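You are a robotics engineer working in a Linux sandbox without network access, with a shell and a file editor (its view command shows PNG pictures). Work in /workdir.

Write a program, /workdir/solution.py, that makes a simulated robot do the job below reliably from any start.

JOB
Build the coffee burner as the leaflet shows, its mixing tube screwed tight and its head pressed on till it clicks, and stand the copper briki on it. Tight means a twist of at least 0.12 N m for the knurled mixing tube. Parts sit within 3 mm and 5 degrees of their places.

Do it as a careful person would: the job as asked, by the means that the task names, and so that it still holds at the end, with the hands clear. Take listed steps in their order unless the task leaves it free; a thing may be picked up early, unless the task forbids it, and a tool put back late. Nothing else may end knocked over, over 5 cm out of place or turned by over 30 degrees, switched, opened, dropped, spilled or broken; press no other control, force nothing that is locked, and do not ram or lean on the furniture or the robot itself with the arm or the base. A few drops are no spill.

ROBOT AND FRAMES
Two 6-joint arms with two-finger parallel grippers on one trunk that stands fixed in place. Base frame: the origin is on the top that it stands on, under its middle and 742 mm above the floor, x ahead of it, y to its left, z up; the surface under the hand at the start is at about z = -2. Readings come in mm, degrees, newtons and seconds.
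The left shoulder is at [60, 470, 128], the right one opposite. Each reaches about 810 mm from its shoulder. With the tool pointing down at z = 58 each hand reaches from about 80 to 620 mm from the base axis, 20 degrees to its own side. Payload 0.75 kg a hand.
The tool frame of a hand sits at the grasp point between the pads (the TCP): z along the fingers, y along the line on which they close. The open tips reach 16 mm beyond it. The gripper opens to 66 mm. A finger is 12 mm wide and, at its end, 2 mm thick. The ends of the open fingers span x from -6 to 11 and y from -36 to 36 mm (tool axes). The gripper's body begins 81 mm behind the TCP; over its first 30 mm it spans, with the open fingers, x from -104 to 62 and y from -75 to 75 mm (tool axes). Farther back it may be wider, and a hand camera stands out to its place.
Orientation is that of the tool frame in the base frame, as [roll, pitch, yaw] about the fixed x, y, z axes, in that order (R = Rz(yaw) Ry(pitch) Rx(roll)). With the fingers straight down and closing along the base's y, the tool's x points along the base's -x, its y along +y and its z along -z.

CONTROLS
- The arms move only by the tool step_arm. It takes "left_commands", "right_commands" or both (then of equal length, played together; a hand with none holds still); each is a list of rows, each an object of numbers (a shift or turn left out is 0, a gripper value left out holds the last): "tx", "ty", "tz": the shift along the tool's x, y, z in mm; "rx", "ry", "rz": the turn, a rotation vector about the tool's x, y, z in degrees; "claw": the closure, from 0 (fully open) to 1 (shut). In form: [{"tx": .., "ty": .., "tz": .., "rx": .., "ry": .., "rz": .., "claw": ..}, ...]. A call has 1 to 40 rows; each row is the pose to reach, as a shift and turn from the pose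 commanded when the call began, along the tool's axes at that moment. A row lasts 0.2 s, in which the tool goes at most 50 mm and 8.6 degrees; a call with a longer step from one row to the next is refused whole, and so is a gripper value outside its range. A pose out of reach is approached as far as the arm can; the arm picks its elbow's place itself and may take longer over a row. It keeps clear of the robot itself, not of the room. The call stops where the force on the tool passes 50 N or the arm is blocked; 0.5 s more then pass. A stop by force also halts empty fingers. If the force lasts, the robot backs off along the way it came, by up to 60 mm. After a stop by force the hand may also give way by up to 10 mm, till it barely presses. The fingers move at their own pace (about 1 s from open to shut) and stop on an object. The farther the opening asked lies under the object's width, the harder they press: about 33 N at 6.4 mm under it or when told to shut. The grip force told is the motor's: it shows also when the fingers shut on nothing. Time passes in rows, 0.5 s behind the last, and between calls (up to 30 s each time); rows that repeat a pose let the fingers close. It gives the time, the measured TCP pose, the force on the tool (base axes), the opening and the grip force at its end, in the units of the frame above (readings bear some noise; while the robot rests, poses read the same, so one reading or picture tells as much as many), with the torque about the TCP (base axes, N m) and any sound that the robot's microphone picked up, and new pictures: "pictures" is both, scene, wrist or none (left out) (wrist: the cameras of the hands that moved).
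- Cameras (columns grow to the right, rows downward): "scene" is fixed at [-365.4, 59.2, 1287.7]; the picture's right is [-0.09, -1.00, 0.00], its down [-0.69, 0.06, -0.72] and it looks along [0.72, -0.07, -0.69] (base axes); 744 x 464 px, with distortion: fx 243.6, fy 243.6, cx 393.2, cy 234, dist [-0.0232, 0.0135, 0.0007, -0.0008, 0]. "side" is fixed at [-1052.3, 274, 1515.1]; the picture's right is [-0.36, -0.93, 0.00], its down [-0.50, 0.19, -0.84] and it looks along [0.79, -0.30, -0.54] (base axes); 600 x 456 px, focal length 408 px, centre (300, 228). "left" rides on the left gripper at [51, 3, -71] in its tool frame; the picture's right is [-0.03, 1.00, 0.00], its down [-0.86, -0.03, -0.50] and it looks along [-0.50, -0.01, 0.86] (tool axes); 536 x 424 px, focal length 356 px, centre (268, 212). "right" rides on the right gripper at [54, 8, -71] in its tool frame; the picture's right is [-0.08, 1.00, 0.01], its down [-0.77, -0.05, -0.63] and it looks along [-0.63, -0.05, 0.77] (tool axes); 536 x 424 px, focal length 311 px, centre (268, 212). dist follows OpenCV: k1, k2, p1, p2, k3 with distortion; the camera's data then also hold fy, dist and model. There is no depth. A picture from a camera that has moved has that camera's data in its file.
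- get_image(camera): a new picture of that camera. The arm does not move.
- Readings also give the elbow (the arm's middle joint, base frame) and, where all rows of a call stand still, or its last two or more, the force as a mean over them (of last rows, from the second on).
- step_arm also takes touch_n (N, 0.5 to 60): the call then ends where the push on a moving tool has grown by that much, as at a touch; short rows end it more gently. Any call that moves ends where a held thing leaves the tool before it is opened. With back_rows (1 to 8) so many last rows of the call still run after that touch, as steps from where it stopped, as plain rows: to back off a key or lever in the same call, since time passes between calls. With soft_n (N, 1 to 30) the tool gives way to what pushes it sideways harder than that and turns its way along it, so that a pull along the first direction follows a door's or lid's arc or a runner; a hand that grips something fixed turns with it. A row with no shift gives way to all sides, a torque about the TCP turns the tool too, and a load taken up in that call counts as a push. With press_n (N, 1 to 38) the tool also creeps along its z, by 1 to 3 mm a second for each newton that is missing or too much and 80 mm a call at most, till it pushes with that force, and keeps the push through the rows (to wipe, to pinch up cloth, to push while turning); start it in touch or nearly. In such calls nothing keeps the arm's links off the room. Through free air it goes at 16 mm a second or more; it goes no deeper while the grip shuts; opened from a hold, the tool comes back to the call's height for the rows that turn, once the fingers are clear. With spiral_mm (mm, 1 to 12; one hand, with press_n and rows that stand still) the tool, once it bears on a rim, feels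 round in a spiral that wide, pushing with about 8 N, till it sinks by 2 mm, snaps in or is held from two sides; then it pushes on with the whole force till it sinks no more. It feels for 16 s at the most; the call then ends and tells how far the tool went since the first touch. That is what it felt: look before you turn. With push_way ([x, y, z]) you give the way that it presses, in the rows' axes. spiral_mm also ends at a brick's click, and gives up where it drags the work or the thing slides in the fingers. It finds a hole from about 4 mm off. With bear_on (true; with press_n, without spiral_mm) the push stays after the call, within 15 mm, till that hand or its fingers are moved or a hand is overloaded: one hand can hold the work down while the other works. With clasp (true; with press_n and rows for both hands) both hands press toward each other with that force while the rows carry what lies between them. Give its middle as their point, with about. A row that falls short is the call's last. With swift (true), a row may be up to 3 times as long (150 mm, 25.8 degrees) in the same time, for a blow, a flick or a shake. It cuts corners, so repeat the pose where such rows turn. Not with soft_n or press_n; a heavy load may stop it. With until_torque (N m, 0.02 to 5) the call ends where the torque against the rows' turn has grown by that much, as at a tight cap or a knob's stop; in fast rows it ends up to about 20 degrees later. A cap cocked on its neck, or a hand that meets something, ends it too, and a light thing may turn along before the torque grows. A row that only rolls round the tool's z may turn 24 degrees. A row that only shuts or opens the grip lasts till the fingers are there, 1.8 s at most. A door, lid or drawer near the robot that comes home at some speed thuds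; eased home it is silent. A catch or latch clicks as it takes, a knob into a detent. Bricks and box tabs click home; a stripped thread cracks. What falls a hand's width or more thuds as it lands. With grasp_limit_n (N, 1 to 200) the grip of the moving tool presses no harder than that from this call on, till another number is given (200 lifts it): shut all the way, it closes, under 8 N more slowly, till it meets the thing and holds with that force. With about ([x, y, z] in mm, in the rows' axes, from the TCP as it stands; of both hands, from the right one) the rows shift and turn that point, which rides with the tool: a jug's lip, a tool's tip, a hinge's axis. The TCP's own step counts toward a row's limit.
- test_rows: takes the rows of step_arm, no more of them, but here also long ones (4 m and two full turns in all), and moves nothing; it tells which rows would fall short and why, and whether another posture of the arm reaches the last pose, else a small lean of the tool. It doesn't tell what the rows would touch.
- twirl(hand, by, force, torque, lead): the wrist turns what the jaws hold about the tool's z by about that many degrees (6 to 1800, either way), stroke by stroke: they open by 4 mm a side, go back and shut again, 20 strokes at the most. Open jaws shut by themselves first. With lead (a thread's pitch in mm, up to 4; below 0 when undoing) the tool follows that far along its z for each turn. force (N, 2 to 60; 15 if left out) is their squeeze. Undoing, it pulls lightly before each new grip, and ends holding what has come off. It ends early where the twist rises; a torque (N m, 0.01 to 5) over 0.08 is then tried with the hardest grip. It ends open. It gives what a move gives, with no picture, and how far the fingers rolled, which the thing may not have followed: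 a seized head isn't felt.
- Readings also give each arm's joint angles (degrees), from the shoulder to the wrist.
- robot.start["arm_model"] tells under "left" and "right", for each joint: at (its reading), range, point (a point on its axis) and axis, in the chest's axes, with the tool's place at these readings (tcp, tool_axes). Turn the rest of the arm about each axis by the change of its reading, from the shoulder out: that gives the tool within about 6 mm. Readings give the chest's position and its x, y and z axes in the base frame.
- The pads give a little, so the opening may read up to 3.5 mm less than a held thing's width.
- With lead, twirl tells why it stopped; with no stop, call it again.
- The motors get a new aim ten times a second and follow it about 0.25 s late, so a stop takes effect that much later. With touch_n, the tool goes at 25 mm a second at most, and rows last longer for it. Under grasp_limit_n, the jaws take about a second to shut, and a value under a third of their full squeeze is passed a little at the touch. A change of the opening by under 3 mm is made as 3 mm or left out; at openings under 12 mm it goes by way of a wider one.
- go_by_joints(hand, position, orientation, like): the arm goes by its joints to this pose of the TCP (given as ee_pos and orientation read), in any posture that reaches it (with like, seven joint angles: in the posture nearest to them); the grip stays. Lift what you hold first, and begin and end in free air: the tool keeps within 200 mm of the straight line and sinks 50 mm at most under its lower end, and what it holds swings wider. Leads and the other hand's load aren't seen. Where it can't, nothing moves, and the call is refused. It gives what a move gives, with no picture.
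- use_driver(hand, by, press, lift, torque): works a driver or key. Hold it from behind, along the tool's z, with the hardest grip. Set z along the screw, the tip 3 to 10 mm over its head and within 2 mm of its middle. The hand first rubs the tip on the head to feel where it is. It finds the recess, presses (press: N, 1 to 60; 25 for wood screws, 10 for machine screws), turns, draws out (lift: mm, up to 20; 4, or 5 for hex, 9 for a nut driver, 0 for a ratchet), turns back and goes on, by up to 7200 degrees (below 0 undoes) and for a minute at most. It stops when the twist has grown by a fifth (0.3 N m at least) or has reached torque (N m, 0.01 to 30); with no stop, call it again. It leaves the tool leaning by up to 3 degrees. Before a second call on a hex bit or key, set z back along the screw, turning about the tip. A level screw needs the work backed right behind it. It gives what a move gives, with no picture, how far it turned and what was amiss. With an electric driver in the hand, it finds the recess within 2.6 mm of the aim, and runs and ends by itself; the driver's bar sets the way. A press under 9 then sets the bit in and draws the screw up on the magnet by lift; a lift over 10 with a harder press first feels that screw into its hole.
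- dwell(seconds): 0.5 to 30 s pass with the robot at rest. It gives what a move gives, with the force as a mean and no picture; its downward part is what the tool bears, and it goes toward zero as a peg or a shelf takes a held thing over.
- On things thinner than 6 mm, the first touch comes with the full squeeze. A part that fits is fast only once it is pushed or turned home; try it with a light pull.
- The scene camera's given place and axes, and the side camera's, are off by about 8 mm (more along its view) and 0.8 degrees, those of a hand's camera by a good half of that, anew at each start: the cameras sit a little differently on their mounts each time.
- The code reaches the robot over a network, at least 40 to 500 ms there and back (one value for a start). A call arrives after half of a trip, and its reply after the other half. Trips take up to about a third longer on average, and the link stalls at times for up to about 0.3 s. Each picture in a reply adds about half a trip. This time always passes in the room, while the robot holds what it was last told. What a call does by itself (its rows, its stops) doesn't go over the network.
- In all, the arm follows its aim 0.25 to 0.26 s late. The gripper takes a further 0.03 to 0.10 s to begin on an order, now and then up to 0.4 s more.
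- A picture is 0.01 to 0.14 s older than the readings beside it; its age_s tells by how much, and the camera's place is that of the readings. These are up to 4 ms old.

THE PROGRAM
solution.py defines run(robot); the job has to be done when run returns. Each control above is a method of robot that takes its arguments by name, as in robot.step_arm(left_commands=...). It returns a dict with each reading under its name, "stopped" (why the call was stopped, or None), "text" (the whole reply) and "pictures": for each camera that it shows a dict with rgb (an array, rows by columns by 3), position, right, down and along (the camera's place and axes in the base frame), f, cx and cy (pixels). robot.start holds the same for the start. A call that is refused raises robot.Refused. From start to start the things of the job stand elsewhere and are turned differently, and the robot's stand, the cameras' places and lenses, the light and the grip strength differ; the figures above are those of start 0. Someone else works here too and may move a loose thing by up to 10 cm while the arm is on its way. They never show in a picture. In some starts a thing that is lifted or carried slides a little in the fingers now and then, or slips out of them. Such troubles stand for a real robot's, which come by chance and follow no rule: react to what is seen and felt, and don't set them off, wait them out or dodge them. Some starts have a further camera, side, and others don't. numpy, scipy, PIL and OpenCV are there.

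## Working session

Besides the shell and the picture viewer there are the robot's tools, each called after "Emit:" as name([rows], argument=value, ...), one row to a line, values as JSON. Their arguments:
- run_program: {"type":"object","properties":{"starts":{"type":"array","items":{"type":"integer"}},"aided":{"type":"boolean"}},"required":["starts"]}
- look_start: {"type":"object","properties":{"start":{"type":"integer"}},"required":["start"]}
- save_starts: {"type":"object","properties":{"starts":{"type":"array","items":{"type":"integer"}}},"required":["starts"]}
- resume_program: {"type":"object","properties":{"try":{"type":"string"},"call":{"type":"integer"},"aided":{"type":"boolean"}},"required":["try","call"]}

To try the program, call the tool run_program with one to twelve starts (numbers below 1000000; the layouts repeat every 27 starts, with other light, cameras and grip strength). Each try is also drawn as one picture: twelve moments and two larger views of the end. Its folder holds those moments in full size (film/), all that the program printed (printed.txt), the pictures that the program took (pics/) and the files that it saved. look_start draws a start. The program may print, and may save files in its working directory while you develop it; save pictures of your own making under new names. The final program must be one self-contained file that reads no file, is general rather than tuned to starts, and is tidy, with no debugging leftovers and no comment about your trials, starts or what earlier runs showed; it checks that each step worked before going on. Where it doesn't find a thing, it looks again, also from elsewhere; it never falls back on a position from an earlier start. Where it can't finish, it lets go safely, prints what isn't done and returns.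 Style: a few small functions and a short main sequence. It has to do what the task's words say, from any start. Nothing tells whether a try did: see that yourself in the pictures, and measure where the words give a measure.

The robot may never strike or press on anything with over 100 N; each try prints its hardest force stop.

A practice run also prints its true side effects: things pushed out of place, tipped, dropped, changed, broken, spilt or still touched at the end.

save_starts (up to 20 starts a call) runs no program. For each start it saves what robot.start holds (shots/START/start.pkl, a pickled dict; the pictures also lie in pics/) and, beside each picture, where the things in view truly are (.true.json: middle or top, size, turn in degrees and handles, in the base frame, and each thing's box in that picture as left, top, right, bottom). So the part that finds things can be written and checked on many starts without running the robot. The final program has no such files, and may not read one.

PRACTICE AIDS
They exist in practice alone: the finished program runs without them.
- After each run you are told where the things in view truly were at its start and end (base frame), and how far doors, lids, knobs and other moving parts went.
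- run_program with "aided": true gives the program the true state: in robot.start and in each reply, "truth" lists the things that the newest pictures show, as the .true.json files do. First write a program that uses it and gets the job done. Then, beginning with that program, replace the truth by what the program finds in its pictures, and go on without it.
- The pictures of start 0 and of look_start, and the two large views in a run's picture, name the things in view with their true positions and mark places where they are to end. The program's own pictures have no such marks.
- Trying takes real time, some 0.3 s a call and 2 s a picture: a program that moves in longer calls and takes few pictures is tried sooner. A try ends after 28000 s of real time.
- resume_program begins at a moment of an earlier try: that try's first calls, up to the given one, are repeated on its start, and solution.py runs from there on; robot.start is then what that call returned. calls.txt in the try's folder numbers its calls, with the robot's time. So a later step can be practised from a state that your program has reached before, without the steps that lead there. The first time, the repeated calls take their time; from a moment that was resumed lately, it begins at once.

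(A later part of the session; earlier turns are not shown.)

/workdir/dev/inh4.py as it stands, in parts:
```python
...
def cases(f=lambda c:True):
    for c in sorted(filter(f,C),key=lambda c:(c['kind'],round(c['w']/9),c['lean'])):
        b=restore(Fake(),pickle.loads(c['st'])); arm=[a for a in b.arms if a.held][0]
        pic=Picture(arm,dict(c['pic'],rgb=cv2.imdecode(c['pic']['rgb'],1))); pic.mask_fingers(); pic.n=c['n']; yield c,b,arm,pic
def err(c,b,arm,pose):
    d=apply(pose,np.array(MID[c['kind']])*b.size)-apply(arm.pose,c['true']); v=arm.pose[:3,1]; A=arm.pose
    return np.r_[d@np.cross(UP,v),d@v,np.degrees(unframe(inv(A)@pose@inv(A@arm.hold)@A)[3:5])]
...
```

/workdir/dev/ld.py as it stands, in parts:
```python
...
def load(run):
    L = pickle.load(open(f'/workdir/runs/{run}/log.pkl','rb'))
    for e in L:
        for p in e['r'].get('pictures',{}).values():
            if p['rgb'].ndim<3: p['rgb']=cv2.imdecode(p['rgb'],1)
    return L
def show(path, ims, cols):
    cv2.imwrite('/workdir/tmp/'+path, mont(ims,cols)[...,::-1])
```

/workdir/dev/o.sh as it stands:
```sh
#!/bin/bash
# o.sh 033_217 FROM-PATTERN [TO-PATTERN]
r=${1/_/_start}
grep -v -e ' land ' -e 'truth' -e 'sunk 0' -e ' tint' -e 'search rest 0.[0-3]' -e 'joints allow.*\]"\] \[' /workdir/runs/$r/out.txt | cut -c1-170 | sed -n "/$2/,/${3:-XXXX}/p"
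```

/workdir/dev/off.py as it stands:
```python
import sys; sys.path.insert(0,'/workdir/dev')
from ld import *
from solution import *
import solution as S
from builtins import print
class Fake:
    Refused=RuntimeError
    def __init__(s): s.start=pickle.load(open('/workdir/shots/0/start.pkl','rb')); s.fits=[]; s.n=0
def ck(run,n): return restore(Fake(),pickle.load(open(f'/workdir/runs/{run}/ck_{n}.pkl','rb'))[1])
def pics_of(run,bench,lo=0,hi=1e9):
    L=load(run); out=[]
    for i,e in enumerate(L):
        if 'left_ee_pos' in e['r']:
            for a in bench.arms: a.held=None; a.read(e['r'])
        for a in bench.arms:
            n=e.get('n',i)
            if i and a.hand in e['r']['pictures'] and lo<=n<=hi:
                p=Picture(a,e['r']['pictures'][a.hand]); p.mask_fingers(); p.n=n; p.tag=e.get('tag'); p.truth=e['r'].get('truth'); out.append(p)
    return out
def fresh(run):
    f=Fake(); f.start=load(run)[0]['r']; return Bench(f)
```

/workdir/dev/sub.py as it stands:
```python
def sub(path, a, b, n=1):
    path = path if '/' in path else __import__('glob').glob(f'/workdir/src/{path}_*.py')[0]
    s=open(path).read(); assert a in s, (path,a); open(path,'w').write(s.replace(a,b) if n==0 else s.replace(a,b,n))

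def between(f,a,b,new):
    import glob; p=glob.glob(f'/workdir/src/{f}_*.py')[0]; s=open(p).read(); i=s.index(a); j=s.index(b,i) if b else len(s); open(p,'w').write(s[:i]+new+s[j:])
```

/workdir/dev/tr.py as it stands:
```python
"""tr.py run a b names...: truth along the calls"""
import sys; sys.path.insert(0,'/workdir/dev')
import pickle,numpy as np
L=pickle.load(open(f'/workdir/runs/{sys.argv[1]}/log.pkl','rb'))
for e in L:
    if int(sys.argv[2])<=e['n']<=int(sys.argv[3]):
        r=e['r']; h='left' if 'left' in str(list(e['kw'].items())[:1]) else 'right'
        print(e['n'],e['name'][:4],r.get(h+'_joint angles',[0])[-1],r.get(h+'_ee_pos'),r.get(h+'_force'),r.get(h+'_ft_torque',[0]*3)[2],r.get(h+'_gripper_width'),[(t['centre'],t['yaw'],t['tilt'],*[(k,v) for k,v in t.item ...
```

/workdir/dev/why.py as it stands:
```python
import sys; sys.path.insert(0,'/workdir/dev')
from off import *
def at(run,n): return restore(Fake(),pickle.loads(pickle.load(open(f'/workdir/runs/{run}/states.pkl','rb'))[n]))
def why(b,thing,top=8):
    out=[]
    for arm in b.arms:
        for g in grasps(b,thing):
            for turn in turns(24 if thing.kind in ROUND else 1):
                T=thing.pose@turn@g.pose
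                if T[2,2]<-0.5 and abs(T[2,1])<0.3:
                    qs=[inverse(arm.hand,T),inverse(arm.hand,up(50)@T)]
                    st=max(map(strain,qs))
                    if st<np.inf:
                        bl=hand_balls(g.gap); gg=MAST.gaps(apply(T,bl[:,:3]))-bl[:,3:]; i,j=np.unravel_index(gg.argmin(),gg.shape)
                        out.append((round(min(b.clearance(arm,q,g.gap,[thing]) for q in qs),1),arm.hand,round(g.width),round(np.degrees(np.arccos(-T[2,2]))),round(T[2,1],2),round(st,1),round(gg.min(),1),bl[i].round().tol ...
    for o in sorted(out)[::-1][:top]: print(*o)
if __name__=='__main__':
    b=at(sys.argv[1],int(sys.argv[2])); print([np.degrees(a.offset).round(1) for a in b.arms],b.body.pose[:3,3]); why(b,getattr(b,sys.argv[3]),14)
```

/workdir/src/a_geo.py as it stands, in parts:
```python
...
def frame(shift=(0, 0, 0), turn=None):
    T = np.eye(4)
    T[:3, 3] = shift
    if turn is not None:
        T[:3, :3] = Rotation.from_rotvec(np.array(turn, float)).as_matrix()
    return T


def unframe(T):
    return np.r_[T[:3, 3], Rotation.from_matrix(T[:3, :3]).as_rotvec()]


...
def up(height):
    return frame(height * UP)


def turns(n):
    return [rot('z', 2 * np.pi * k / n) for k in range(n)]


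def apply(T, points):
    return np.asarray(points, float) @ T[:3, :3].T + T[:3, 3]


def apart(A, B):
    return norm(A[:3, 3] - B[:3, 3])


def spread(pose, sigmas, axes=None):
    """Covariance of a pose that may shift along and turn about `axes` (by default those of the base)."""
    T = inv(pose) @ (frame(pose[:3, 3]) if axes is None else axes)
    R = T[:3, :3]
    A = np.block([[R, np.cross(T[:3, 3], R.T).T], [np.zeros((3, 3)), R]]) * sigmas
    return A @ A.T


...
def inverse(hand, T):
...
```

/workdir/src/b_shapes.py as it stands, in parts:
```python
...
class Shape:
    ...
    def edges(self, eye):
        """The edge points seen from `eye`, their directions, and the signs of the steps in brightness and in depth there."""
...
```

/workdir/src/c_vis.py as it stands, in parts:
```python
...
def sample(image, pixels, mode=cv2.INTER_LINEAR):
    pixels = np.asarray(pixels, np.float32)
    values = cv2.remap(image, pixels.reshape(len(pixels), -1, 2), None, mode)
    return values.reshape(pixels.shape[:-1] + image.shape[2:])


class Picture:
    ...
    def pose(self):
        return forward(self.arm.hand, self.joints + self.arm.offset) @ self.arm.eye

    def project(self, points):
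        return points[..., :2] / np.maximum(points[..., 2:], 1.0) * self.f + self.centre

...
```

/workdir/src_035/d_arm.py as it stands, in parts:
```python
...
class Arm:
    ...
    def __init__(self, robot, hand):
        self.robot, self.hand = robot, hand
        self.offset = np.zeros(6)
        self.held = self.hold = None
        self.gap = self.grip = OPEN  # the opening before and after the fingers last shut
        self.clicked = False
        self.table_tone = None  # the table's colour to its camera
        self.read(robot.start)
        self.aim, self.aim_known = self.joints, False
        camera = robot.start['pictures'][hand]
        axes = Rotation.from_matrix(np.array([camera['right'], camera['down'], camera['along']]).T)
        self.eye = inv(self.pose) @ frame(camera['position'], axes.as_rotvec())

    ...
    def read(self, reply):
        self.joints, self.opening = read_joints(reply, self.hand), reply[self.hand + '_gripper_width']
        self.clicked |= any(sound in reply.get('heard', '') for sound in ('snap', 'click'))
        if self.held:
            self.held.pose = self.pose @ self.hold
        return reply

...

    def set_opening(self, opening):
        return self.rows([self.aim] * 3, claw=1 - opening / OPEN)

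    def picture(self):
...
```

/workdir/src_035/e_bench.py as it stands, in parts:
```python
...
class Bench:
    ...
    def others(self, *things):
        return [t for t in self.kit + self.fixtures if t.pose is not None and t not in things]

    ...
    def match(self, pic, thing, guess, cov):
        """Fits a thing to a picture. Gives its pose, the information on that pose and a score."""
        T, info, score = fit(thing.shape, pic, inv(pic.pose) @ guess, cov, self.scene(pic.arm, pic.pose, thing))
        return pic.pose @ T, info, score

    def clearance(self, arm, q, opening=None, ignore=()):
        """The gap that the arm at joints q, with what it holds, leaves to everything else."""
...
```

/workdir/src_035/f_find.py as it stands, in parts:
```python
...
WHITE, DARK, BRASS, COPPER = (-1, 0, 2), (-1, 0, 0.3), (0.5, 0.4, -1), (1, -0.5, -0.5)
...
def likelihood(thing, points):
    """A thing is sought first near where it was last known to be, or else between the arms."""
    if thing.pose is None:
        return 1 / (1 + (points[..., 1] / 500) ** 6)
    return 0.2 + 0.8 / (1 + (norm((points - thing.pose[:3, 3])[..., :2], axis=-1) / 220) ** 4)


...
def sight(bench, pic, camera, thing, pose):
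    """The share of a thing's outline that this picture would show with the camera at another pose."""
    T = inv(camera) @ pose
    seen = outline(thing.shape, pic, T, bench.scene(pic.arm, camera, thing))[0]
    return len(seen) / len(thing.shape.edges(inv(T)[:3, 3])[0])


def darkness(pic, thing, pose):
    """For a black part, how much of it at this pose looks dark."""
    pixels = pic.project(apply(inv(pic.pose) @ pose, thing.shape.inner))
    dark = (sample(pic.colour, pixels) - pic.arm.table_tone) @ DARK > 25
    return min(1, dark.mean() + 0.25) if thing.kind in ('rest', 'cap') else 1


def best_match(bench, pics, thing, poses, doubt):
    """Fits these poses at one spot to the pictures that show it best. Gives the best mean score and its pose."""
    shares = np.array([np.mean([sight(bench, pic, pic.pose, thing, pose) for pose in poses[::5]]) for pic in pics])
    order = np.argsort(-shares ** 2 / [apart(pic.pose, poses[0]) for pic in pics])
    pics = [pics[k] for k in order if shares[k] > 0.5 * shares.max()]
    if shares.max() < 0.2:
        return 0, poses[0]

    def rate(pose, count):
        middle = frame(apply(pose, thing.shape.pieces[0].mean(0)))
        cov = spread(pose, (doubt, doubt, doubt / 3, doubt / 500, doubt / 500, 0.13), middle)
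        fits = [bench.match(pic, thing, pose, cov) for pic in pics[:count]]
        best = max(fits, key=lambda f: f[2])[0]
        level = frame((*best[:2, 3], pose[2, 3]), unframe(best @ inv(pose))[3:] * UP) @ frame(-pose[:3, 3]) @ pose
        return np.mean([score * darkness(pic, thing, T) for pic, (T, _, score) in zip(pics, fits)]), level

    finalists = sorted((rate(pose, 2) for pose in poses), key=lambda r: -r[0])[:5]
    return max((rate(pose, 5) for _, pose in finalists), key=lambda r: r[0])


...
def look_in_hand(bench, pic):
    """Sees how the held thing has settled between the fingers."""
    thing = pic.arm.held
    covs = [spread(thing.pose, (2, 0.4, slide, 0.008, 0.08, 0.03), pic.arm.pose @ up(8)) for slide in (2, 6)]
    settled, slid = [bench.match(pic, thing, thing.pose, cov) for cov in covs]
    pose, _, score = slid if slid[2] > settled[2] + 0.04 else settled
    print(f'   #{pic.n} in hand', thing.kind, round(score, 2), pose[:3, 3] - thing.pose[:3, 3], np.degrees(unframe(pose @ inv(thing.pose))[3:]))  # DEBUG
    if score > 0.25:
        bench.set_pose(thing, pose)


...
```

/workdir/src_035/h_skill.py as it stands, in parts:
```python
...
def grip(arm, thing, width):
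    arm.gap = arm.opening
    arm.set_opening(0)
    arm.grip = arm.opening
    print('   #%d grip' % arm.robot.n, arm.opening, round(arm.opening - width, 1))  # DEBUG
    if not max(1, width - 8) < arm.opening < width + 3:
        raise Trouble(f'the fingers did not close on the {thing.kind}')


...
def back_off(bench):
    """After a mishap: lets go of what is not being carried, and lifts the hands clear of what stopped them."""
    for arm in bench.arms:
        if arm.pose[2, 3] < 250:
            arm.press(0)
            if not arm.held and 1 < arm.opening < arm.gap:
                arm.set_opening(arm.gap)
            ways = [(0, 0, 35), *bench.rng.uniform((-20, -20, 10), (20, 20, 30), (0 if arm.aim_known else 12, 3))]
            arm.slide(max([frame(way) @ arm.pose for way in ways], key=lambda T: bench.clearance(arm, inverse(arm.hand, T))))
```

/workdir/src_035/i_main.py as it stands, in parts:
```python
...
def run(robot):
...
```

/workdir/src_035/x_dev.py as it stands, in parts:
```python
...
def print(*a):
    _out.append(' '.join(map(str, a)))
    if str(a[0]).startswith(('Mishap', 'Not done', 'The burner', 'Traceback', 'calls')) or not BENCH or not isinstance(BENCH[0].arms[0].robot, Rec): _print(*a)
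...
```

```bash
cd /workdir && cat > dev/inh5.py <<'E'
import sys; sys.path.insert(0,'/workdir/dev')
from inh4 import *
V=[(.001,(2,.4,2,.008,.08,.03)),(.5,(2,.4,2,.008,.08,.03)),(.5,(1.5,.4,1.5,.008,.02,.03)),(.5,(1,.4,1,.008,.01,.03)),(.5,(1.5,.4,6,.008,.06,.03)),(.5,(1,.4,6,.008,.03,.03))]
R=[]
for c,b,arm,pic in cases():
    t=arm.held; o=[np.r_[0,err(c,b,arm,t.pose),0,0]]
    for bl,sg in V:
        S.BLOOM=bl; A=arm.pose@up(8); f=b.match(pic,t,t.pose,spread(t.pose,sg,A)); o.append(np.r_[f[2],err(c,b,arm,f[0]),unframe(inv(A)@f[0]@inv(t.pose)@A)[[0,2]]])
    R.append((c['kind']+str(int(round(c['w']/20))),c['name'],c['n'],c['lean'],c['tilt'],np.array(o)))
pickle.dump(R,open('/workdir/tmp/inh5.pkl','wb'))
for k in sorted({r[0] for r in R}):
    E=np.array([r[5] for r in R if r[0]==k]); print(k,len(E),'u',np.sqrt((E[:,:,1]**2).mean(0)).round(2),'v',np.sqrt((E[:,:,2]**2).mean(0)).round(2),'score',E[:,1:,0].mean(0).round(2))
for r in R:
    E=r[5]
    if E[5:,0].max()>E[3,0]+.035 or abs(E[3,1])>1.6: print(r[0],r[1],r[2],'l%.0f t%d'%r[3:5],'%.1f |'%E[0,1],' | '.join('%.2f u%.1f r%.1f x%.1f z%.1f'%tuple(e[[0,1,4,5,6]]) for e in E[[3,5,6]]))
E
python dev/inh5.py
```

```text
briki2 2 u [0.91 0.98 0.92 0.92 0.93 0.92 0.92] v [1.09 1.15 1.15 1.15 1.15 1.15 1.15] score [0.71 0.71 0.71 0.71 0.71 0.71]
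briki3 20 u [1.56 1.39 1.4  1.4  1.33 1.43 1.37] v [1.87 1.85 1.84 1.92 1.75 2.02 1.75] score [0.68 0.69 0.69 0.69 0.69 0.69]
cap2 29 u [0.54 0.46 0.46 0.48 0.56 0.45 0.45] v [0.79 0.76 0.76 0.76 0.75 0.77 0.77] score [0.9 0.9 0.9 0.9 0.9 0.9]
head2 30 u [0.74 0.84 0.83 0.78 0.73 0.84 0.79] v [0.66 0.65 0.66 0.65 0.65 0.65 0.65] score [0.64 0.64 0.64 0.63 0.64 0.64]
rest0 20 u [1.51 2.46 2.11 1.54 1.56 1.47 1.9 ] v [0.74 0.79 0.77 0.79 0.8  0.76 0.76] score [0.81 0.84 0.83 0.8  0.85 0.83]
rest1 4 u [1.73 1.8  1.74 1.88 1.77 1.97 2.2 ] v [0.2  0.28 0.3  0.29 0.38 0.29 0.27] score [0.86 0.86 0.85 0.81 0.87 0.87]
rest2 80 u [1.11 1.05 0.87 1.02 1.24 0.84 0.91] v [0.77 0.72 0.73 0.74 0.76 0.74 0.74] score [0.84 0.86 0.85 0.81 0.86 0.86]
tube1 30 u [1.5  0.87 0.9  0.85 0.84 0.89 0.67] v [0.7  0.66 0.66 0.66 0.66 0.66 0.66] score [0.88 0.88 0.87 0.84 0.88 0.88]
briki3 212 556 l-12 t0 3.6 | 0.68 u3.7 r0.2 x0.1 z-0.2 | 0.68 u3.7 r0.2 x0.1 z-0.2 | 0.68 u3.7 r0.2 x0.1 z-0.2
briki3 232 664 l-12 t0 -1.1 | 0.55 u2.3 r-0.1 x2.6 z-1.0 | 0.55 u2.5 r-0.1 x2.6 z-1.0 | 0.54 u1.8 r-0.1 x2.6 z-1.0
briki3 237 689 l-11 t0 -2.8 | 0.64 u-1.7 r-0.7 x0.4 z-1.5 | 0.64 u-1.7 r-0.7 x0.4 z-1.5 | 0.64 u-1.7 r-0.7 x0.4 z-1.5
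briki3 239 575 l-9 t0 -1.9 | 0.72 u-2.1 r-2.5 x0.2 z-1.9 | 0.72 u-2.1 r-2.5 x0.2 z-1.9 | 0.72 u-2.1 r-2.5 x0.2 z-1.9
briki3 212 605 l0 t0 1.7 | 0.69 u1.7 r-0.0 x0.2 z0.0 | 0.69 u1.7 r-0.0 x0.2 z0.0 | 0.69 u1.7 r-0.0 x0.2 z0.0
cap2 216 293 l-25 t0 0.8 | 0.65 u0.8 r-0.2 x1.4 z3.0 | 0.71 u-0.2 r-0.7 x0.9 z4.1 | 0.71 u-0.3 r-0.7 x0.8 z4.2
head2 209 532 l-41 t1 -0.6 | 0.40 u-1.6 r-0.2 x-0.9 z0.4 | 0.37 u-1.9 r0.1 x-1.0 z0.7 | 0.39 u-1.5 r-0.1 x-0.9 z0.3
rest0 226 524 l-37 t4 1.1 | 0.63 u0.6 r-0.2 x-0.3 z0.2 | 0.74 u-2.0 r-4.2 x-1.2 z0.2 | 0.63 u-0.4 r-0.3 x-0.1 z1.9
rest0 236 576 l-32 t8 -2.2 | 0.93 u-2.7 r-0.3 x-0.8 z-0.3 | 0.93 u-2.8 r-1.4 x-0.5 z-0.7 | 0.90 u-6.3 r-0.9 x0.3 z6.1
rest0 225 676 l-24 t1 -0.9 | 0.89 u-1.6 r-0.3 x-0.6 z-0.1 | 0.89 u-1.4 r-0.8 x-0.2 z-0.1 | 0.89 u-1.3 r-0.7 x-0.3 z-0.5
rest0 239 547 l-23 t1 -0.1 | 0.90 u-0.1 r0.0 x0.0 z-0.0 | 0.97 u-2.0 r-1.9 x-0.4 z1.7 | 0.96 u-2.1 r-1.6 x-0.6 z1.7
rest0 208 517 l-11 t2 -0.9 | 0.83 u-1.4 r-0.5 x-0.4 z-0.7 | 0.88 u-1.9 r-1.1 x-0.6 z-0.6 | 0.84 u-1.3 r-0.5 x-0.3 z-0.9
rest0 218 512 l-9 t4 3.0 | 0.62 u1.4 r-0.7 x-1.3 z-0.4 | 0.76 u1.0 r-4.6 x1.5 z5.2 | 0.65 u0.4 r-2.5 x-0.4 z4.6
rest0 218 439 l-7 t3 3.0 | 0.59 u4.0 r-0.6 x1.8 z2.5 | 0.71 u0.6 r-4.3 x0.6 z4.0 | 0.64 u2.4 r-2.2 x1.2 z3.5
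rest0 219 489 l1 t1 -0.4 | 0.92 u-1.8 r-0.6 x-1.1 z-0.2 | 0.92 u-1.4 r-1.2 x-0.5 z-0.5 | 0.92 u-1.4 r-1.2 x-0.5 z-0.6
rest0 218 788 l11 t0 -0.2 | 0.72 u-1.0 r-0.5 x-0.4 z-0.5 | 0.78 u-0.9 r0.3 x-0.1 z-3.4 | 0.78 u-0.9 r0.2 x-0.0 z-3.5
rest0 217 223 l21 t4 -3.7 | 0.97 u-2.8 r-0.2 x1.0 z0.2 | 0.97 u-3.3 r-1.2 x0.7 z0.5 | 0.95 u-3.3 r0.1 x-0.0 z1.0
rest1 219 669 l-49 t1 -3.1 | 0.79 u-2.8 r0.2 x0.6 z-0.0 | 0.79 u-2.9 r0.4 x0.5 z0.1 | 0.79 u-3.0 r0.5 x0.4 z0.2
rest1 223 752 l-46 t3 0.5 | 0.87 u-2.0 r-1.1 x-0.9 z1.9 | 0.90 u-1.8 r-2.0 x-0.5 z1.7 | 0.90 u-2.0 r-1.5 x-0.8 z1.9
rest2 226 481 l-40 t1 -0.9 | 0.75 u-1.6 r-0.6 x-0.5 z0.0 | 0.75 u-1.0 r-1.2 x-0.0 z-0.8 | 0.75 u-1.2 r-1.0 x-0.2 z-0.5
rest2 226 734 l-25 t0 -1.2 | 0.76 u-1.7 r-0.5 x-0.4 z-0.4 | 0.76 u-1.4 r-0.7 x-0.1 z-0.9 | 0.77 u-1.4 r-0.7 x-0.1 z-0.9
rest2 227 479 l-11 t1 -0.5 | 0.81 u-1.6 r-1.2 x-0.6 z-0.3 | 0.82 u-1.1 r-1.6 x-0.0 z-1.3 | 0.82 u-1.2 r-1.5 x-0.2 z-1.0
rest2 227 562 l-5 t2 3.2 | 0.55 u4.1 r-1.1 x2.1 z3.2 | 0.89 u-0.6 r-5.9 x0.3 z6.3 | 0.72 u0.5 r-2.3 x-0.1 z7.4
rest2 207 566 l-24 t1 -1.1 | 0.81 u-2.0 r-0.7 x-0.6 z-0.0 | 0.81 u-1.8 r-0.8 x-0.4 z-0.3 | 0.81 u-1.8 r-0.8 x-0.4 z-0.3
rest2 208 589 l-24 t1 -0.9 | 0.74 u-1.7 r-0.8 x-0.2 z0.5 | 0.74 u-1.8 r-0.8 x-0.2 z0.5 | 0.74 u-1.8 r-0.8 x-0.2 z0.5
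rest2 223 537 l-22 t3 -0.3 | 0.79 u-1.9 r-2.4 x0.5 z2.0 | 0.81 u-2.3 r-2.4 x0.3 z2.4 | 0.81 u-2.7 r-2.1 x-0.1 z2.9
rest2 223 696 l-22 t3 -0.2 | 0.80 u-1.6 r-2.3 x0.6 z1.9 | 0.79 u-2.0 r-2.4 x0.4 z2.3 | 0.80 u-2.4 r-2.0 x0.0 z2.9
rest2 236 827 l-15 t4 -0.7 | 0.60 u0.3 r1.1 x-0.0 z-1.8 | 0.64 u1.3 r2.9 x-0.0 z-1.7 | 0.60 u1.1 r1.8 x0.3 z-2.2
rest2 237 564 l-11 t2 -1.9 | 0.79 u-1.9 r-0.5 x0.3 z0.0 | 0.79 u-1.8 r-0.6 x0.3 z-0.1 | 0.80 u-1.9 r-0.5 x0.2 z0.1
rest2 236 903 l1 t3 1.7 | 0.66 u-0.6 r-0.2 x-2.1 z-1.9 | 0.71 u1.0 r-1.0 x-0.1 z-4.8 | 0.70 u1.0 r-1.0 x-0.1 z-4.7
rest2 210 561 l1 t1 -1.9 | 0.85 u-2.0 r-0.8 x0.4 z-0.5 | 0.85 u-1.5 r-1.1 x1.0 z-1.6 | 0.85 u-1.8 r-0.9 x0.6 z-0.9
rest2 235 494 l12 t1 -1.2 | 0.92 u-1.7 r-0.2 x-0.3 z-0.4 | 0.92 u-1.5 r-0.3 x0.1 z-1.0 | 0.92 u-1.5 r-0.3 x0.0 z-1.0
rest2 237 534 l22 t1 -3.4 | 0.65 u-1.2 r0.5 x1.7 z0.8 | 0.88 u-0.1 r3.6 x0.1 z3.6 | 0.87 u-0.1 r3.5 x0.1 z3.6
tube1 213 188 l-53 t1 0.5 | 0.64 u0.3 r0.6 x0.4 z0.6 | 0.84 u-0.4 r3.0 x0.1 z1.5 | 0.65 u0.1 r0.9 x0.3 z0.8
tube1 216 122 l49 t1 3.1 | 0.87 u1.9 r-1.1 x-2.2 z0.4 | 0.86 u1.9 r-1.1 x-2.3 z0.5 | 0.86 u1.9 r-1.1 x-2.2 z0.3
tube1 236 157 l51 t1 -0.9 | 0.87 u-0.1 r-1.4 x-2.4 z3.1 | 0.92 u0.1 r-1.6 x-2.9 z3.8 | 0.89 u0.0 r-1.5 x-2.6 z3.4
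tube1 219 154 l-50 t2 -1.3 | 0.72 u-2.8 r0.1 x-1.3 z0.8 | 0.74 u-3.0 r0.4 x-1.4 z1.1 | 0.81 u-0.0 r0.2 x-0.3 z-2.0
```

```bash
cd /workdir && python - <<'E'
import sys; sys.path.insert(0,'dev')
from sub import sub
sub('src/f_find.py',"""    covs = [spread(thing.pose, (2, 0.4, slide, 0.008, 0.08, 0.03), pic.arm.pose @ up(8)) for slide in (2, 6)]
""","""    covs = [spread(thing.pose, (1.5, 0.4, slide, 0.008, turn, 0.03), pic.arm.pose @ up(8))
            for slide, turn in ((1.5, 0.025), (6, 0.06))]
""")
sub('src/f_find.py',"settled[2] + 0.04","settled[2] + 0.075")
E
dev/o.sh 036_236 '#958' | grep -v "search rest 0.[0-5]" | cut -c1-130 | head -70; dev/o.sh 036_237 'press left' 'rest cost' | cut -c1-130
```

```text
== #958 rest cost inf left lean 0 w 42.8 to [122.93 110.84  85.06]
== #958 drag rest left [ 1.99 -3.7  29.32] [-64.67 -26.79   0.  ]
   #962 look rest 0.33 [  1.87 -12.56  -0.16] [ 0.   -0.    0.06] 1
   #964 look rest 0.47 [-1.47 -0.14 -1.71] [ 0.06 -0.04  0.48] 1
   #966 look rest 0.29 [-1.03 -1.4   0.25] [-0.04 -0.02  0.26] 1
Mishap: the rest is not seen where it should be
   !! #966 ['taken'] [66.0, 65.7]
   search rest 0.61 [479.2  565.71  -3.16] [ 0. -1.  0.]
   search rest 0.63 [485.03 541.08  -3.16] [ 0. -1.  0.]
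   search rest 0.62 [203.8  117.57  56.14] [ 0.68 -0.39  0.61]
== #1003 rest cost inf left lean 0 w 42.8 to [122.93 110.84  85.06]
== #1003 drag rest left [ 4.3  -4.45 11.38] [-49.5 -49.5   0. ]
   #1007 look rest 0.36 [-2.78  8.61  0.16] [-0.   -0.   -0.26] 1
   #1009 look rest 0.31 [-0.86  0.59 -0.03] [-0.   -0.   -0.03] 1
   #1011 look rest 0.3 [-0.56 -0.53 -0.01] [ 0.    0.   -0.86] 0.97
Mishap: the rest is not seen where it should be
   !! #1011 ['taken'] [66.0, 65.7]
   search rest 0.81 [508.2  439.99  -3.16] [0. 1. 0.]
== #1049 rest cost inf left lean 0 w 42.8 to [122.93 110.84  85.06]
== #1049 drag rest left [ 2.22  4.53 24.61] [-70.   0.   0.]
   #1053 look rest 0.3 [ 0.   -3.9  -0.13] [-0.01  0.   -0.03] 1
   #1055 look rest 0.32 [-1.68  2.49  0.29] [ 0.02  0.   -0.02] 1
   #1057 look rest 0.32 [-0.66 -1.28  0.1 ] [-0.    0.    0.03] 1
Mishap: the rest is not seen where it should be
   !! #1057 ['taken'] [66.0, 65.7]
   search rest 0.6 [507.9  441.93  -3.16] [0. 1. 0.]
== #1094 rest cost inf left lean 0 w 42.8 to [122.93 110.84  85.06]
== #1094 drag rest left [-4.11  4.13 56.6 ] [-49.5 -49.5   0. ]
   #1098 look rest 0.33 [-1.26 -0.37  0.  ] [-0.   -0.   -0.21] 1
   #1100 look rest 0.31 [-1.5  -0.55  0.05] [ 0.01  0.   -0.1 ] 1
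   #1102 look rest 0.32 [-0.72 -1.64  0.14] [-0.01  0.    0.19] 1.0
Mishap: the rest is not seen where it should be
   !! #1102 ['taken'] [66.0, 65.7]
   search rest 0.6 [508.76 442.84  -3.16] [0. 1. 0.]
   search rest 0.78 [496.68 492.14  -3.16] [0. 1. 0.]
== #1139 rest cost inf left lean 0 w 42.8 to [122.93 110.84  85.06]
== #1139 drag rest left [ 1.35  3.26 35.08] [-49.5 -49.5   0. ]
Mishap: the left arm fell short (stopped in row 7 (left hand): the force on the tool passed its limit at 63 N (the readings are fr
   !! #1142 ["left joints allow a turn about the tool's z of: [290.0, -50.0]", 'stops so far: 1, the hardest at 63 N', 'stopped in
   search rest 0.61 [496.71 490.32  -3.16] [0. 1. 0.]
   search rest 0.78 [516.66 404.16  -3.16] [0. 1. 0.]
== #1181 rest cost inf left lean 0 w 42.8 to [122.93 110.84  85.06]
== #1181 drag rest left [ 1.99  4.3  29.32] [-70.   0.   0.]
   #1185 look rest 0.3 [-0.68 -3.14 -0.32] [-0.01 -0.   -0.04] 1
   #1187 look rest 0.32 [-1.3   0.81 -0.  ] [-0.    0.   -0.18] 1
   #1189 look rest 0.32 [-0.37 -2.28 -0.19] [-0.01  0.   -0.1 ] 1
Mishap: the rest is not seen where it should be
   !! #1189 ['taken'] [66.0, 65.7]
   search rest 0.75 [480.14 559.85  -3.16] [ 0. -1.  0.]
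== #1227 rest cost inf left lean 0 w 42.8 to [122.93 110.84  85.06]
== #1227 drag rest left [ 2.22 -3.47 24.61] [-64.67  26.79   0.  ]
   #1231 look rest 0.33 [ 0.3  -1.47 -0.06] [0.   0.   0.07] 1
   #1233 look rest 0.36 [8.69 2.43 0.42] [-0.    0.    0.11] 1
   #1235 look rest 0.52 [-0.55 -0.33  2.28] [-0.08  0.06  0.08] 1
Mishap: the rest is not seen where it should be
   !! #1235 ['taken'] [66.0, 65.7]
   search rest 0.62 [478.26 567.15  -3.16] [ 0. -1.  0.]
   search rest 0.79 [517.42 401.6   -3.16] [0. 1. 0.]
== #1273 rest cost inf left lean 0 w 42.8 to [122.93 110.84  85.06]
== #1273 drag rest left [-0.11  3.29 43.03] [-70.   0.   0.]
   #1277 look rest 0.32 [-3.17  5.68  0.27] [ 0.01  0.   -0.35] 1
   #1279 look rest 0.32 [-2.22  3.93  0.25] [ 0.02  0.   -0.24] 1
   #1281 look rest 0.31 [-1.13 -0.19  0.17] [-0.03 -0.01 -0.36] 1
Mishap: the rest is not seen where it should be
   !! #1281 ['taken'] [66.0, 65.7]
   search rest 0.79 [505.13 453.03  -3.16] [0. 1. 0.]
== #1318 rest cost inf left lean 0 w 42.8 to [122.93 110.84  85.06]
== #1318 drag rest left [ 1.27  4.08 51.35] [-70.   0.   0.]
   #1322 look rest 0.32 [-1.88  3.9   0.05] [0.   0.   0.02] 1
   #1324 look rest 0.32 [ 0.93 -5.98  0.72] [0.02 0.01 0.17] 1
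== #366 press left 31
   #369 look body 0.87 [-0.08 -0.32 -0.29] [-0.01 -0.02 -0.02] 1
   #374 down [ 0.04 -0.38 -0.06 -0.06 -0.01 -0.01]
      press 12 [0.1, -0.1, 9.0] [  2.81   0.5  139.7 ]
      press 20 [0.3, 2.0, 17.3] [  2.53   0.37 137.88]
      press 27 [0.9, -1.6, 23.3] [  2.84   0.43 137.22]
   #379 heard: snap
Mishap: the left arm fell short (stopped in row 4 (left hand): the force on the tool passed its limit at 50 N (the readings are fr
   !! #379 ["left joints allow a turn about the tool's z of: [170.0, -170.0]", 'heard: snap', 'stops so far: 1, the hardest at 50 
== #382 press left 31
   #386 look body 0.09 [ 1.9  18.2  -0.15] [-0.03 -0.02  6.83] 1
   #388 look body 0.08 [ 2.54 13.23 -0.39] [ 0.01 -0.05  7.24] 1
   #390 look body 0.08 [-2.73  8.83  0.86] [ 0.01 -0.02 -7.75] 1
Mishap: the body is not seen where it should be
   !! #390 ['taken'] [15.9, 66.0]
   search body 0.56 [148.39  40.26  -5.97] [-0.  0.  1.]
   knob [195, 0, 7, 0]
== #429 press left 31
   #434 look body 0.87 [-1.35  0.2   0.34] [-0.   -0.03 -0.01] 1
   #444 down [ 0.23  0.37  0.04  0.18 -0.23  0.04]
      press 12 [-0.4, -2.1, 12.8] [  3.53   0.66 133.53]
== #448 cap cost 0.7 left lean 0 w 42.6 to [146.78  40.12 122.92]
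   #451 look cap 0.0 [-0.26 -0.43  0.02] [ 0. -0. -0.] 1
   #453 look cap 0.0 [-0.04 -0.01 -0.  ] [0. 0. 0.] 0.97
   #455 look cap 0.0 [-0.35 -0.31 -0.01] [ 0. -0. -0.] 1
Mishap: the cap is not seen where it should be
   !! #455 ['taken'] [56.2, 66.0]
   search cap 0.0 [256.75 187.83  -5.68] [0. 0. 1.]
   search cap 0.93 [186.16 138.05  -5.68] [0. 0. 1.]
== #492 cap cost 1.8 left lean 25 w 42.6 to [146.78  40.12 122.92]
   #497 look cap 0.96 [-0.18 -1.37 -0.43] [ 0.04  0.02 -0.08] 1
   #501 down [ 0.57 -0.46 -0.47  0.01 -0.19  0.07]
   #502 grip 40.9 -1.7
   #505 in hand cap 0.83 [-0.11  0.12  0.06] [0.31 0.34 0.43]
   #505 look body 0.8 [-0.21 -0.01  0.35] [0.   0.05 0.05] 1
   #510 over [ 0.25 -0.2  10.98] [-0.15 -0.14 -0.24]
   #518 look body 0.82 [ 0.08 -0.14  0.02] [-0.01  0.03 -0.07] 1
   #518 look cap 0.88 [-0.08 -0.48 -0.06] [-0.03  0.25  0.01] 0.75
   seat cap [ 0.46 -0.14 -0.06 -0.25  0.01  0.01]
== #518 rest cost 2.5 right lean 25 w 41.5 to [139.8   88.44  82.54]
```

```bash
cd /workdir && python dev/tr.py 036_start237 377 384 "burner body" | cut -c1-170;  python dev/tr.py 035_start226 424 431 "burner body" | cut -c1-170; python - <<'E'
import pickle
L=pickle.load(open('/workdir/runs/036_start237/log.pkl','rb'))
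print(L[379]['text'][-600:])
for n in (379,380,381,382): print(n,{k:round(v,1) for k,v in list(L[n]['kw'].values())[0][-1].items()})
E
```

```text
377 step -3.8 [156.2, 4.5, 144.6] [0.3, 2.0, 17.3] -0.02 15.5 [([158.0, 10.0, 51.0], -82.0, 0)]
378 step -3.8 [156.3, 4.4, 144.1] [0.9, -1.6, 23.3] 0.01 15.5 [([158.0, 10.0, 51.0], -82.0, 0)]
379 step -3.8 [156.1, 4.5, 140.3] [0.4, -1.8, 5.1] 0.01 15.5 [([158.0, 10.0, 51.0], -82.0, 0)]
380 step -3.8 [156.1, 4.5, 140.3] [0.6, -2.6, 3.0] 0.0 15.5 [([158.0, 10.0, 51.0], -82.0, 0)]
381 step -3.8 [156.2, 4.2, 140.6] [0.9, -2.3, 3.7] 0.04 20.5 [([158.0, 10.0, 51.0], -82.0, 0)]
382 step -3.8 [155.3, 5.8, 166.9] [-1.2, 6.2, -11.3] 0.02 20.5 [([157.0, 13.0, 77.0], -82.0, 1)]
383 step -3.8 [155.8, 3.7, 170.2] [0.6, -1.7, -2.4] -0.02 15.9 [([152.0, 41.0, 51.0], -82.0, 0)]
384 go_b -3.8 [155.5, 5.0, 171.9] [-0.4, -0.5, -3.1] -0.04 15.9 [([152.0, 41.0, 51.0], -82.0, 0)]
424 step 0.0 [237.2, 103.7, 141.2] [0.0, 1.5, 18.2] -0.02 15.3 [([239.0, 104.0, 45.0], 134.0, 0)]
425 step 0.0 [237.1, 103.3, 140.5] [0.9, -1.1, 23.6] -0.04 15.3 [([239.0, 104.0, 45.0], 134.0, 0)]
426 step 0.0 [237.0, 103.4, 136.9] [-0.3, 0.3, 4.1] 0.03 15.3 [([239.0, 104.0, 45.0], 134.0, 0)]
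427 step 0.0 [237.0, 103.3, 137.0] [0.4, -0.1, 4.5] 0.01 15.3 [([239.0, 104.0, 45.0], 134.0, 0)]
428 step 0.0 [237.9, 104.2, 137.2] [-0.5, 1.1, 3.4] 0.06 19.6 [([239.0, 104.0, 45.0], 134.0, 0)]
429 step 0.0 [236.4, 106.1, 160.3] [0.6, -0.6, -11.5] -0.02 20.3 [([236.0, 108.0, 67.0], 134.0, 1)]
430 step 0.0 [236.9, 104.5, 171.5] [0.1, -1.4, -3.1] 0.02 16.2 [([237.0, 107.0, 45.0], 134.0, 0)]
431 go_b 0.0 [236.6, 105.3, 174.7] [1.2, -2.3, -2.4] 0.01 16.2 [([237.0, 107.0, 45.0], 134.0, 0)]Traceback (most recent call last):
  File "<stdin>", line 3, in <module>
KeyError: 'text'
```

```bash
cd /workdir && python - <<'E'
import sys; sys.path.insert(0,'dev')
from sub import sub, between
sub('src/d_arm.py',"""    def set_opening(self, opening):
""","""    def set_opening(self, opening):
        self.gap = opening or self.gap
""")
sub('src/d_arm.py',"# the opening before and after the fingers last shut","# the last opening asked for, and that at which the fingers last met something")
sub('src/h_skill.py',"    arm.gap = arm.opening\n","")
sub('src/h_skill.py',"1 < arm.opening < arm.gap:","1 < arm.opening < arm.gap - 3:")
sub('src/h_skill.py',"""            arm.slide(max([frame(way) @ arm.pose for way in ways], key=lambda T: bench.clearance(arm, inverse(arm.hand, T))))
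""","""            arm.slide(max([frame(way) @ arm.pose for way in ways],
                          key=lambda T: min(15, bench.clearance(arm, inverse(arm.hand, T))) + T[2, 3] / 5))
""")
s=open('src/f_find.py').read()
a=s.index('def darkness('); b=s.index('def best_match(')
s=s[:a]+'''def darkness(pic, thing, pose):
    """For a black part, how well it stands out darkly from its surroundings at this pose (0 to 1)."""
    pixels = pic.project(apply(inv(pic.pose) @ pose, thing.shape.inner))
    around = pixels + 20 * np.array([turn[:2, 0] for turn in turns(len(pixels))])
    inside, outside = [((sample(pic.colour, p) - pic.arm.table_tone) @ DARK > 25).mean() for p in (pixels, around)]
    return min(1, inside + 0.25, 1.8 - 1.3 * outside) if thing.kind in ('rest', 'cap') else 1


'''+s[b:]
open('src/f_find.py','w').write(s)
E
./build.sh; cat dev/refind.py; python dev/refind.py 036_236:1011,1102 033_217 2>&1 | cut -c1-200
```

```text
"""refind.py glob: offline rerun of every later search"""
import sys,glob,time,re; sys.path.insert(0,'/workdir/dev')
from why import *
from err import NM,MID
S.print=lambda *a:S._out.append(' '.join(map(str,a))); S.report=lambda *a:0
for x in sys.argv[1:]:
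    run=x.split(':')[0].replace('_','_start'); L=pickle.load(open(f'/workdir/runs/{run}/log.pkl','rb')); ST=pickle.load(open(f'/workdir/runs/{run}/states.pkl','rb'))
    ns=[int(l.split()[1][1:]) for l in open(f'/workdir/runs/{run}/out.txt') if l.startswith('   !!')]
    if ':' in x: ns=list(map(int,x.split(':')[1].split(',')))
    for n in ns:
        pn=[e['n'] for e in L if n<e['n']<n+50 and e['name']=='get_image'][:16]
        if len(pn)<16: continue
        b=restore(Fake(),pickle.loads(ST[pn[-1]-1])); lost=[t for t in b.kit if t.lost]; b.overview=pics_of(run,b,pn[0],pn[-1]); tr=[t for p in b.overview for t in p.truth]; S._out.clear(); t0=time.time()
        try: find_lost(b)
        except Trouble as e: print(e)
        o=[]
        for t in lost:
            c=apply(t.pose,np.array(MID.get(t.kind,(0,0,56)))*b.size); o.append('%s d%.0f z%.0f'%(t.kind,min([999]+[norm(c-x['centre']) for x in tr if x['name']==NM.get(t.kind,'burner body')]),c[2]))
        print(run[-3:],n,*o,'/'.join(l.split()[2] for l in S._out if l.split()[0]=='search'),'%.0fs'%(time.time()-t0),flush=True)
236 1011 rest d474 z-3 0.37/0.19/0.12/0.82 10s
236 1102 rest d504 z-3 0.6/0.2/0.12/0.79 10s
217 123 head d6 z2 0.6 1s
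217 277 rest d4 z-3 0.13/0.15/0.23/0.27/0.11/0.95 11s
217 436 rest d174 z3 0.24/0.0/0.41/0.61/0.64/0.62/0.65/0.55/0.75/0.65/0.6/0.28 56s
217 480 rest d167 z-3 0.68/0.0/0.32/0.68/0.83 21s
217 530 rest d5 z-3 0.16/0.0/0.2/0.94 11s
217 578 rest d5 z-3 0.93 0s
```

```bash
cd /workdir && python - <<'E'
s=open('dev/refind.py').read()
s=s.replace("for x in sys.argv[1:]:","from sh import show\nims=[]\nfor x in sys.argv[1:]:")
s=s.replace("        print(run[-3:],n","""            for p in sorted(P,key=lambda p:-sight(b,p,p.pose,t,t.pose)**2/apart(p.pose,t.pose))[:3]:
                px=p.project(apply(inv(p.pose)@t.pose,t.shape.edges((inv(t.pose)@p.pose)[:3,3])[0])); m=px.mean(0); im=cv2.warpAffine(p.rgb,np.c_[np.eye(2)*2,150-2*m],(300,300))
                for q in (px-m)*2+150: cv2.circle(im,tuple(q.astype(int).tolist()),0,(255,0,255),-1)
                ims.append(im)
        print(run[-3:],n""").replace("b.overview=pics_of","P=b.overview=pics_of")+"show('a.png',ims,min(6,len(ims)))\n"
open('dev/refind.py','w').write(s)
E
python dev/refind.py 036_236:1011,630 033_217:436,480 2>&1 | cut -c1-200
```

```text
236 1011 rest d474 z-3 0.37/0.19/0.12/0.82 11s
236 630 rest d19 z76 0.12/0.14/0.19/0.14/0.16/0.12/0.7/0.66/0.69/0.28/0.65/0.44/0.51/0.84 49s
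217 436 rest d174 z3 0.24/0.0/0.41/0.61/0.64/0.62/0.65/0.55/0.75/0.65/0.6/0.28 56s
217 480 rest d167 z-3 0.68/0.0/0.32/0.68/0.83 19s
```

View /workdir/tmp/a.png

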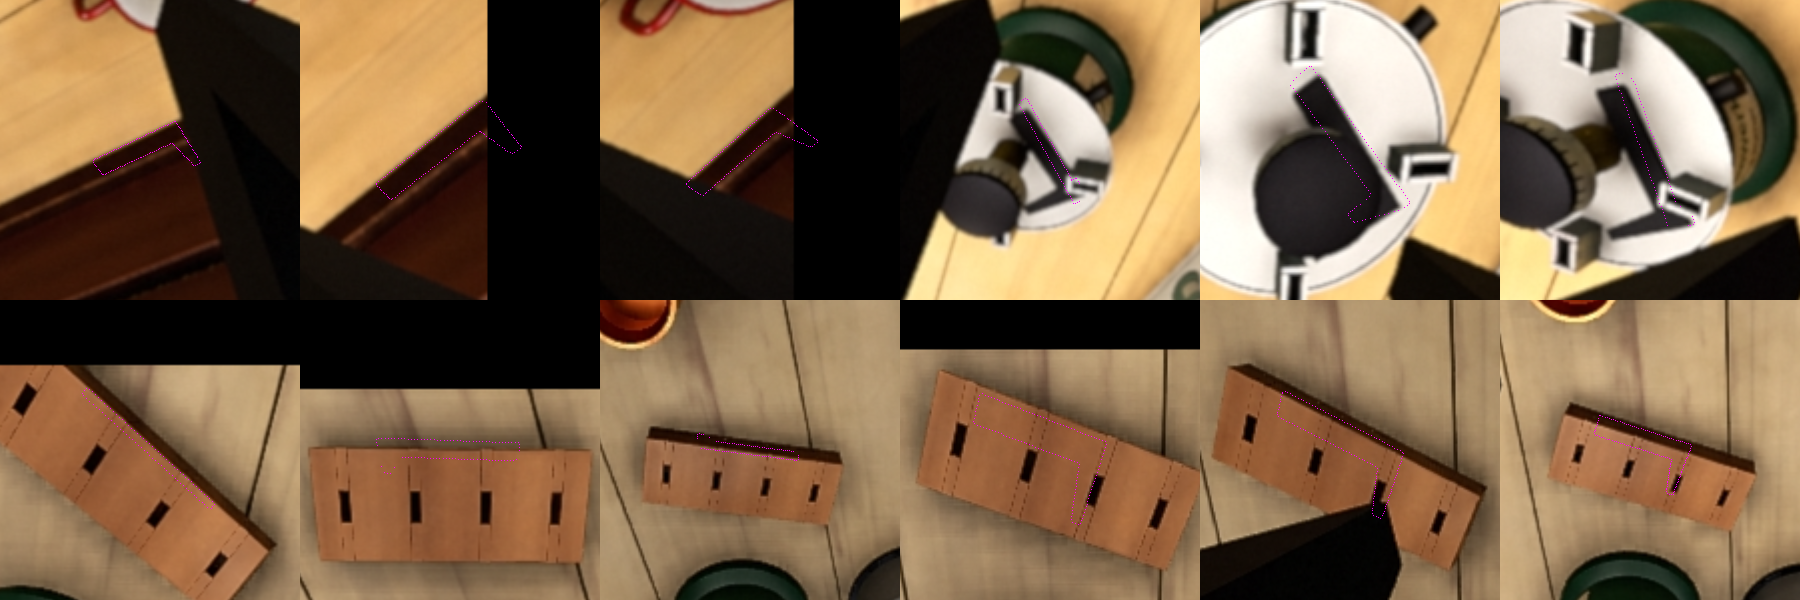

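```bash
cd /workdir && python - <<'E'
import sys; sys.path.insert(0,'dev')
from sub import sub, between
f='src/f_find.py'
sub(f,'''def best_match(''','''def plausibility(bench, thing, pose):
    """Lower for a pot rest at a pose inside something else or far from where it was, as dark edges may mimic one."""
    points = apply(pose, thing.shape.inner)
    gaps = np.min([t.shape.gaps(apply(inv(t.pose), points)).min(1) for t in bench.others(thing) if not t.lost], 0)
    return (gaps > -3).mean() * likelihood(thing, pose[:3, 3]) ** 0.4 if thing.kind == 'rest' else 1


def best_match(''')
sub(f,'''        return np.mean([score * darkness(pic, thing, T) for pic, (T, _, score) in zip(pics, fits)]), level
''','''        scores = [score * darkness(pic, thing, T) for pic, (T, _, score) in zip(pics, fits)]
        return np.mean(scores) * plausibility(bench, thing, level), level
''')
E
./build.sh; (python dev/refind.py 036_236:1011,630 033_217 034_223:646,785 2>&1 | cut -c1-200) & python dev/refind.py 033_218 033_219 032_214 032_216 2>&1 | cut -c1-200 > tmp/rf.txt; wait; cat tmp/rf.txt; python dev/slips.py '03[04-6]*' | tail -30 | cut -c1-200
```

```text
236 1011 rest d474 z-3 0.37/0.09/0.07/0.81 9s
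236 630 rest d19 z76 0.12/0.07/0.19/0.14/0.16/0.12/0.43/0.42/0.4/0.16/0.42/0.29/0.27/0.77 45s
217 123 head d6 z2 0.6 1s
217 277 rest d4 z-3 0.13/0.14/0.22/0.26/0.09/0.95 10s
217 436 rest d174 z3 0.24/0.0/0.41/0.6/0.63/0.6/0.63/0.5/0.73/0.51/0.6/0.27 52s
217 480 rest d167 z-3 0.68/0.0/0.32/0.68/0.81 18s
217 530 rest d5 z-3 0.16/0.0/0.18/0.92 9s
217 578 rest d5 z-3 0.92 0s
223 646 rest d5 z-0 0.16/0.07/0.16/0.15/0.89 10s
223 785 rest d2 z-0 0.19/0.01/0.19/0.91 9s
Still running in the background as job /tmp/bash_jobs.1000/856cf4c91784 (pid 10691).
```

```bash
cd /workdir; cat /tmp/bash_jobs.1000/856cf4c91784/rc; tail -n +11 /tmp/bash_jobs.1000/856cf4c91784/stdout | cut -c1-180; ps aux | grep refind | head -3
```

```text
agent    10729  0.0  0.0   4320  2672 ?        S    13:56   0:00 grep refindcat: /tmp/bash_jobs.1000/856cf4c91784/rc: No such file or directory
```

```bash
cd /workdir; kill -- -$(cat /tmp/bash_jobs.1000/856cf4c91784/pid); python - <<'E'
import sys; sys.path.insert(0,'/workdir/dev')
from why import *
for run,n in (('033_start217',436),('036_start231',600),('036_start237',700),('036_start238',650),('034_start222',500),('036_start233',640)):
    b=at(run,n); L=pickle.load(open(f'/workdir/runs/{run}/log.pkl','rb')); tr={}
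    for e in L[:n+40]:
        for t in e['r'].get('truth',[]): tr[t['name']]=t
    print(run,b.rack.pose[:3,3],np.degrees(unframe(b.rack.pose)[5]).round(),b.rack.lost,tr['pot rest rack']['centre'],tr['pot rest rack']['yaw'],tr['pot rest rack']['size'],b.size)
E
cat dev/slips.py | head -30; timeout 200 python dev/slips.py '03[45]*' | tail -30 | cut -c1-200
```

```text
033_start217 [ 119.37 -132.22   -4.9 ] -107.0 False [124.0, -138.0, 6.0] -107.0 [50.0, 134.0, 20.0] 0.9590050270032812
036_start231 [ 193.66 -264.28   -4.4 ] -118.0 False [186.0, -271.0, 7.0] -117.0 [51.0, 136.0, 20.0] 0.9771055612638931
036_start237 [ 264.49 -328.92   -5.68] -117.0 False [262.0, -326.0, 7.0] -118.0 [51.0, 136.0, 20.0] 0.9775540941746615
036_start238 [ 216.75 -164.94   -1.85] -80.0 False [212.0, -169.0, 9.0] -80.0 [55.0, 149.0, 22.0] 1.064687911607971
034_start222 [  96.06 -251.51   -4.05] -40.0 False [96.0, -258.0, 6.0] -40.0 [48.0, 130.0, 19.0] 0.9331508569761326
036_start233 [ 205.44 -339.4    -9.64] -127.0 False [197.0, -340.0, 1.0] -126.0 [53.0, 142.0, 21.0] 1.0205887010834414
"""slips.py glob: every slip event"""
import sys,glob; sys.path.insert(0,'/workdir/dev')
from why import *
from err import NM,MID
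for run in sorted(glob.glob(f'/workdir/runs/{sys.argv[1]}')):
    try: L=pickle.load(open(run+'/log.pkl','rb')); st=pickle.load(open(run+'/states.pkl','rb'))
    except Exception: continue
    t0=None; carries=0; held_t=0
    for i,e in enumerate(L):
        if e['n']-1 not in st: continue
        s=pickle.loads(st[e['n']-1]); a=[a for a in s['arms'] if a['held']]
        if not a: t0=None; continue
        a=a[0]; h=a['hand']; t=s['things'][a['held']]; r=e['r']
        if t0 is None: t0=L[i-1]['r']['time']; z0=L[i-1]['r'][h+'_ee_pos']; carries+=1
        if 'left the tool' in (r.get('stopped') or ''):
            prev=[x['r'] for x in L[:i] if 'time' in x['r']][-1]
            tt=[(x['centre'],x['tilt']) for x in r.get('truth',[]) if x['name']==NM[t['kind']]]
            if t['kind']=='rest': tt=[x for x in tt if x[0] not in [y['centre'] for y in prev.get('truth',[])]]
            print(run[-12:],e['n'],t['kind'],'since grip',round(prev['time']-t0,1),round(r['time']-t0,1),'from',z0,'at',r[h+'_ee_pos'],'w',prev[h+'_gripper_width'],prev[h+'_grip_force'],'lean',round(np.degrees(np.arccos(-a['hold'][2,2]))),r.get('heard'),tt)
    print(run[-12:],'carries',carries)
034_start220 carries 8
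034_start221 carries 7
034_start222 carries 7
034_start223 carries 11
035_start224 carries 9
035_start225 carries 10
035_start226 carries 8
035_start227 carries 8
```

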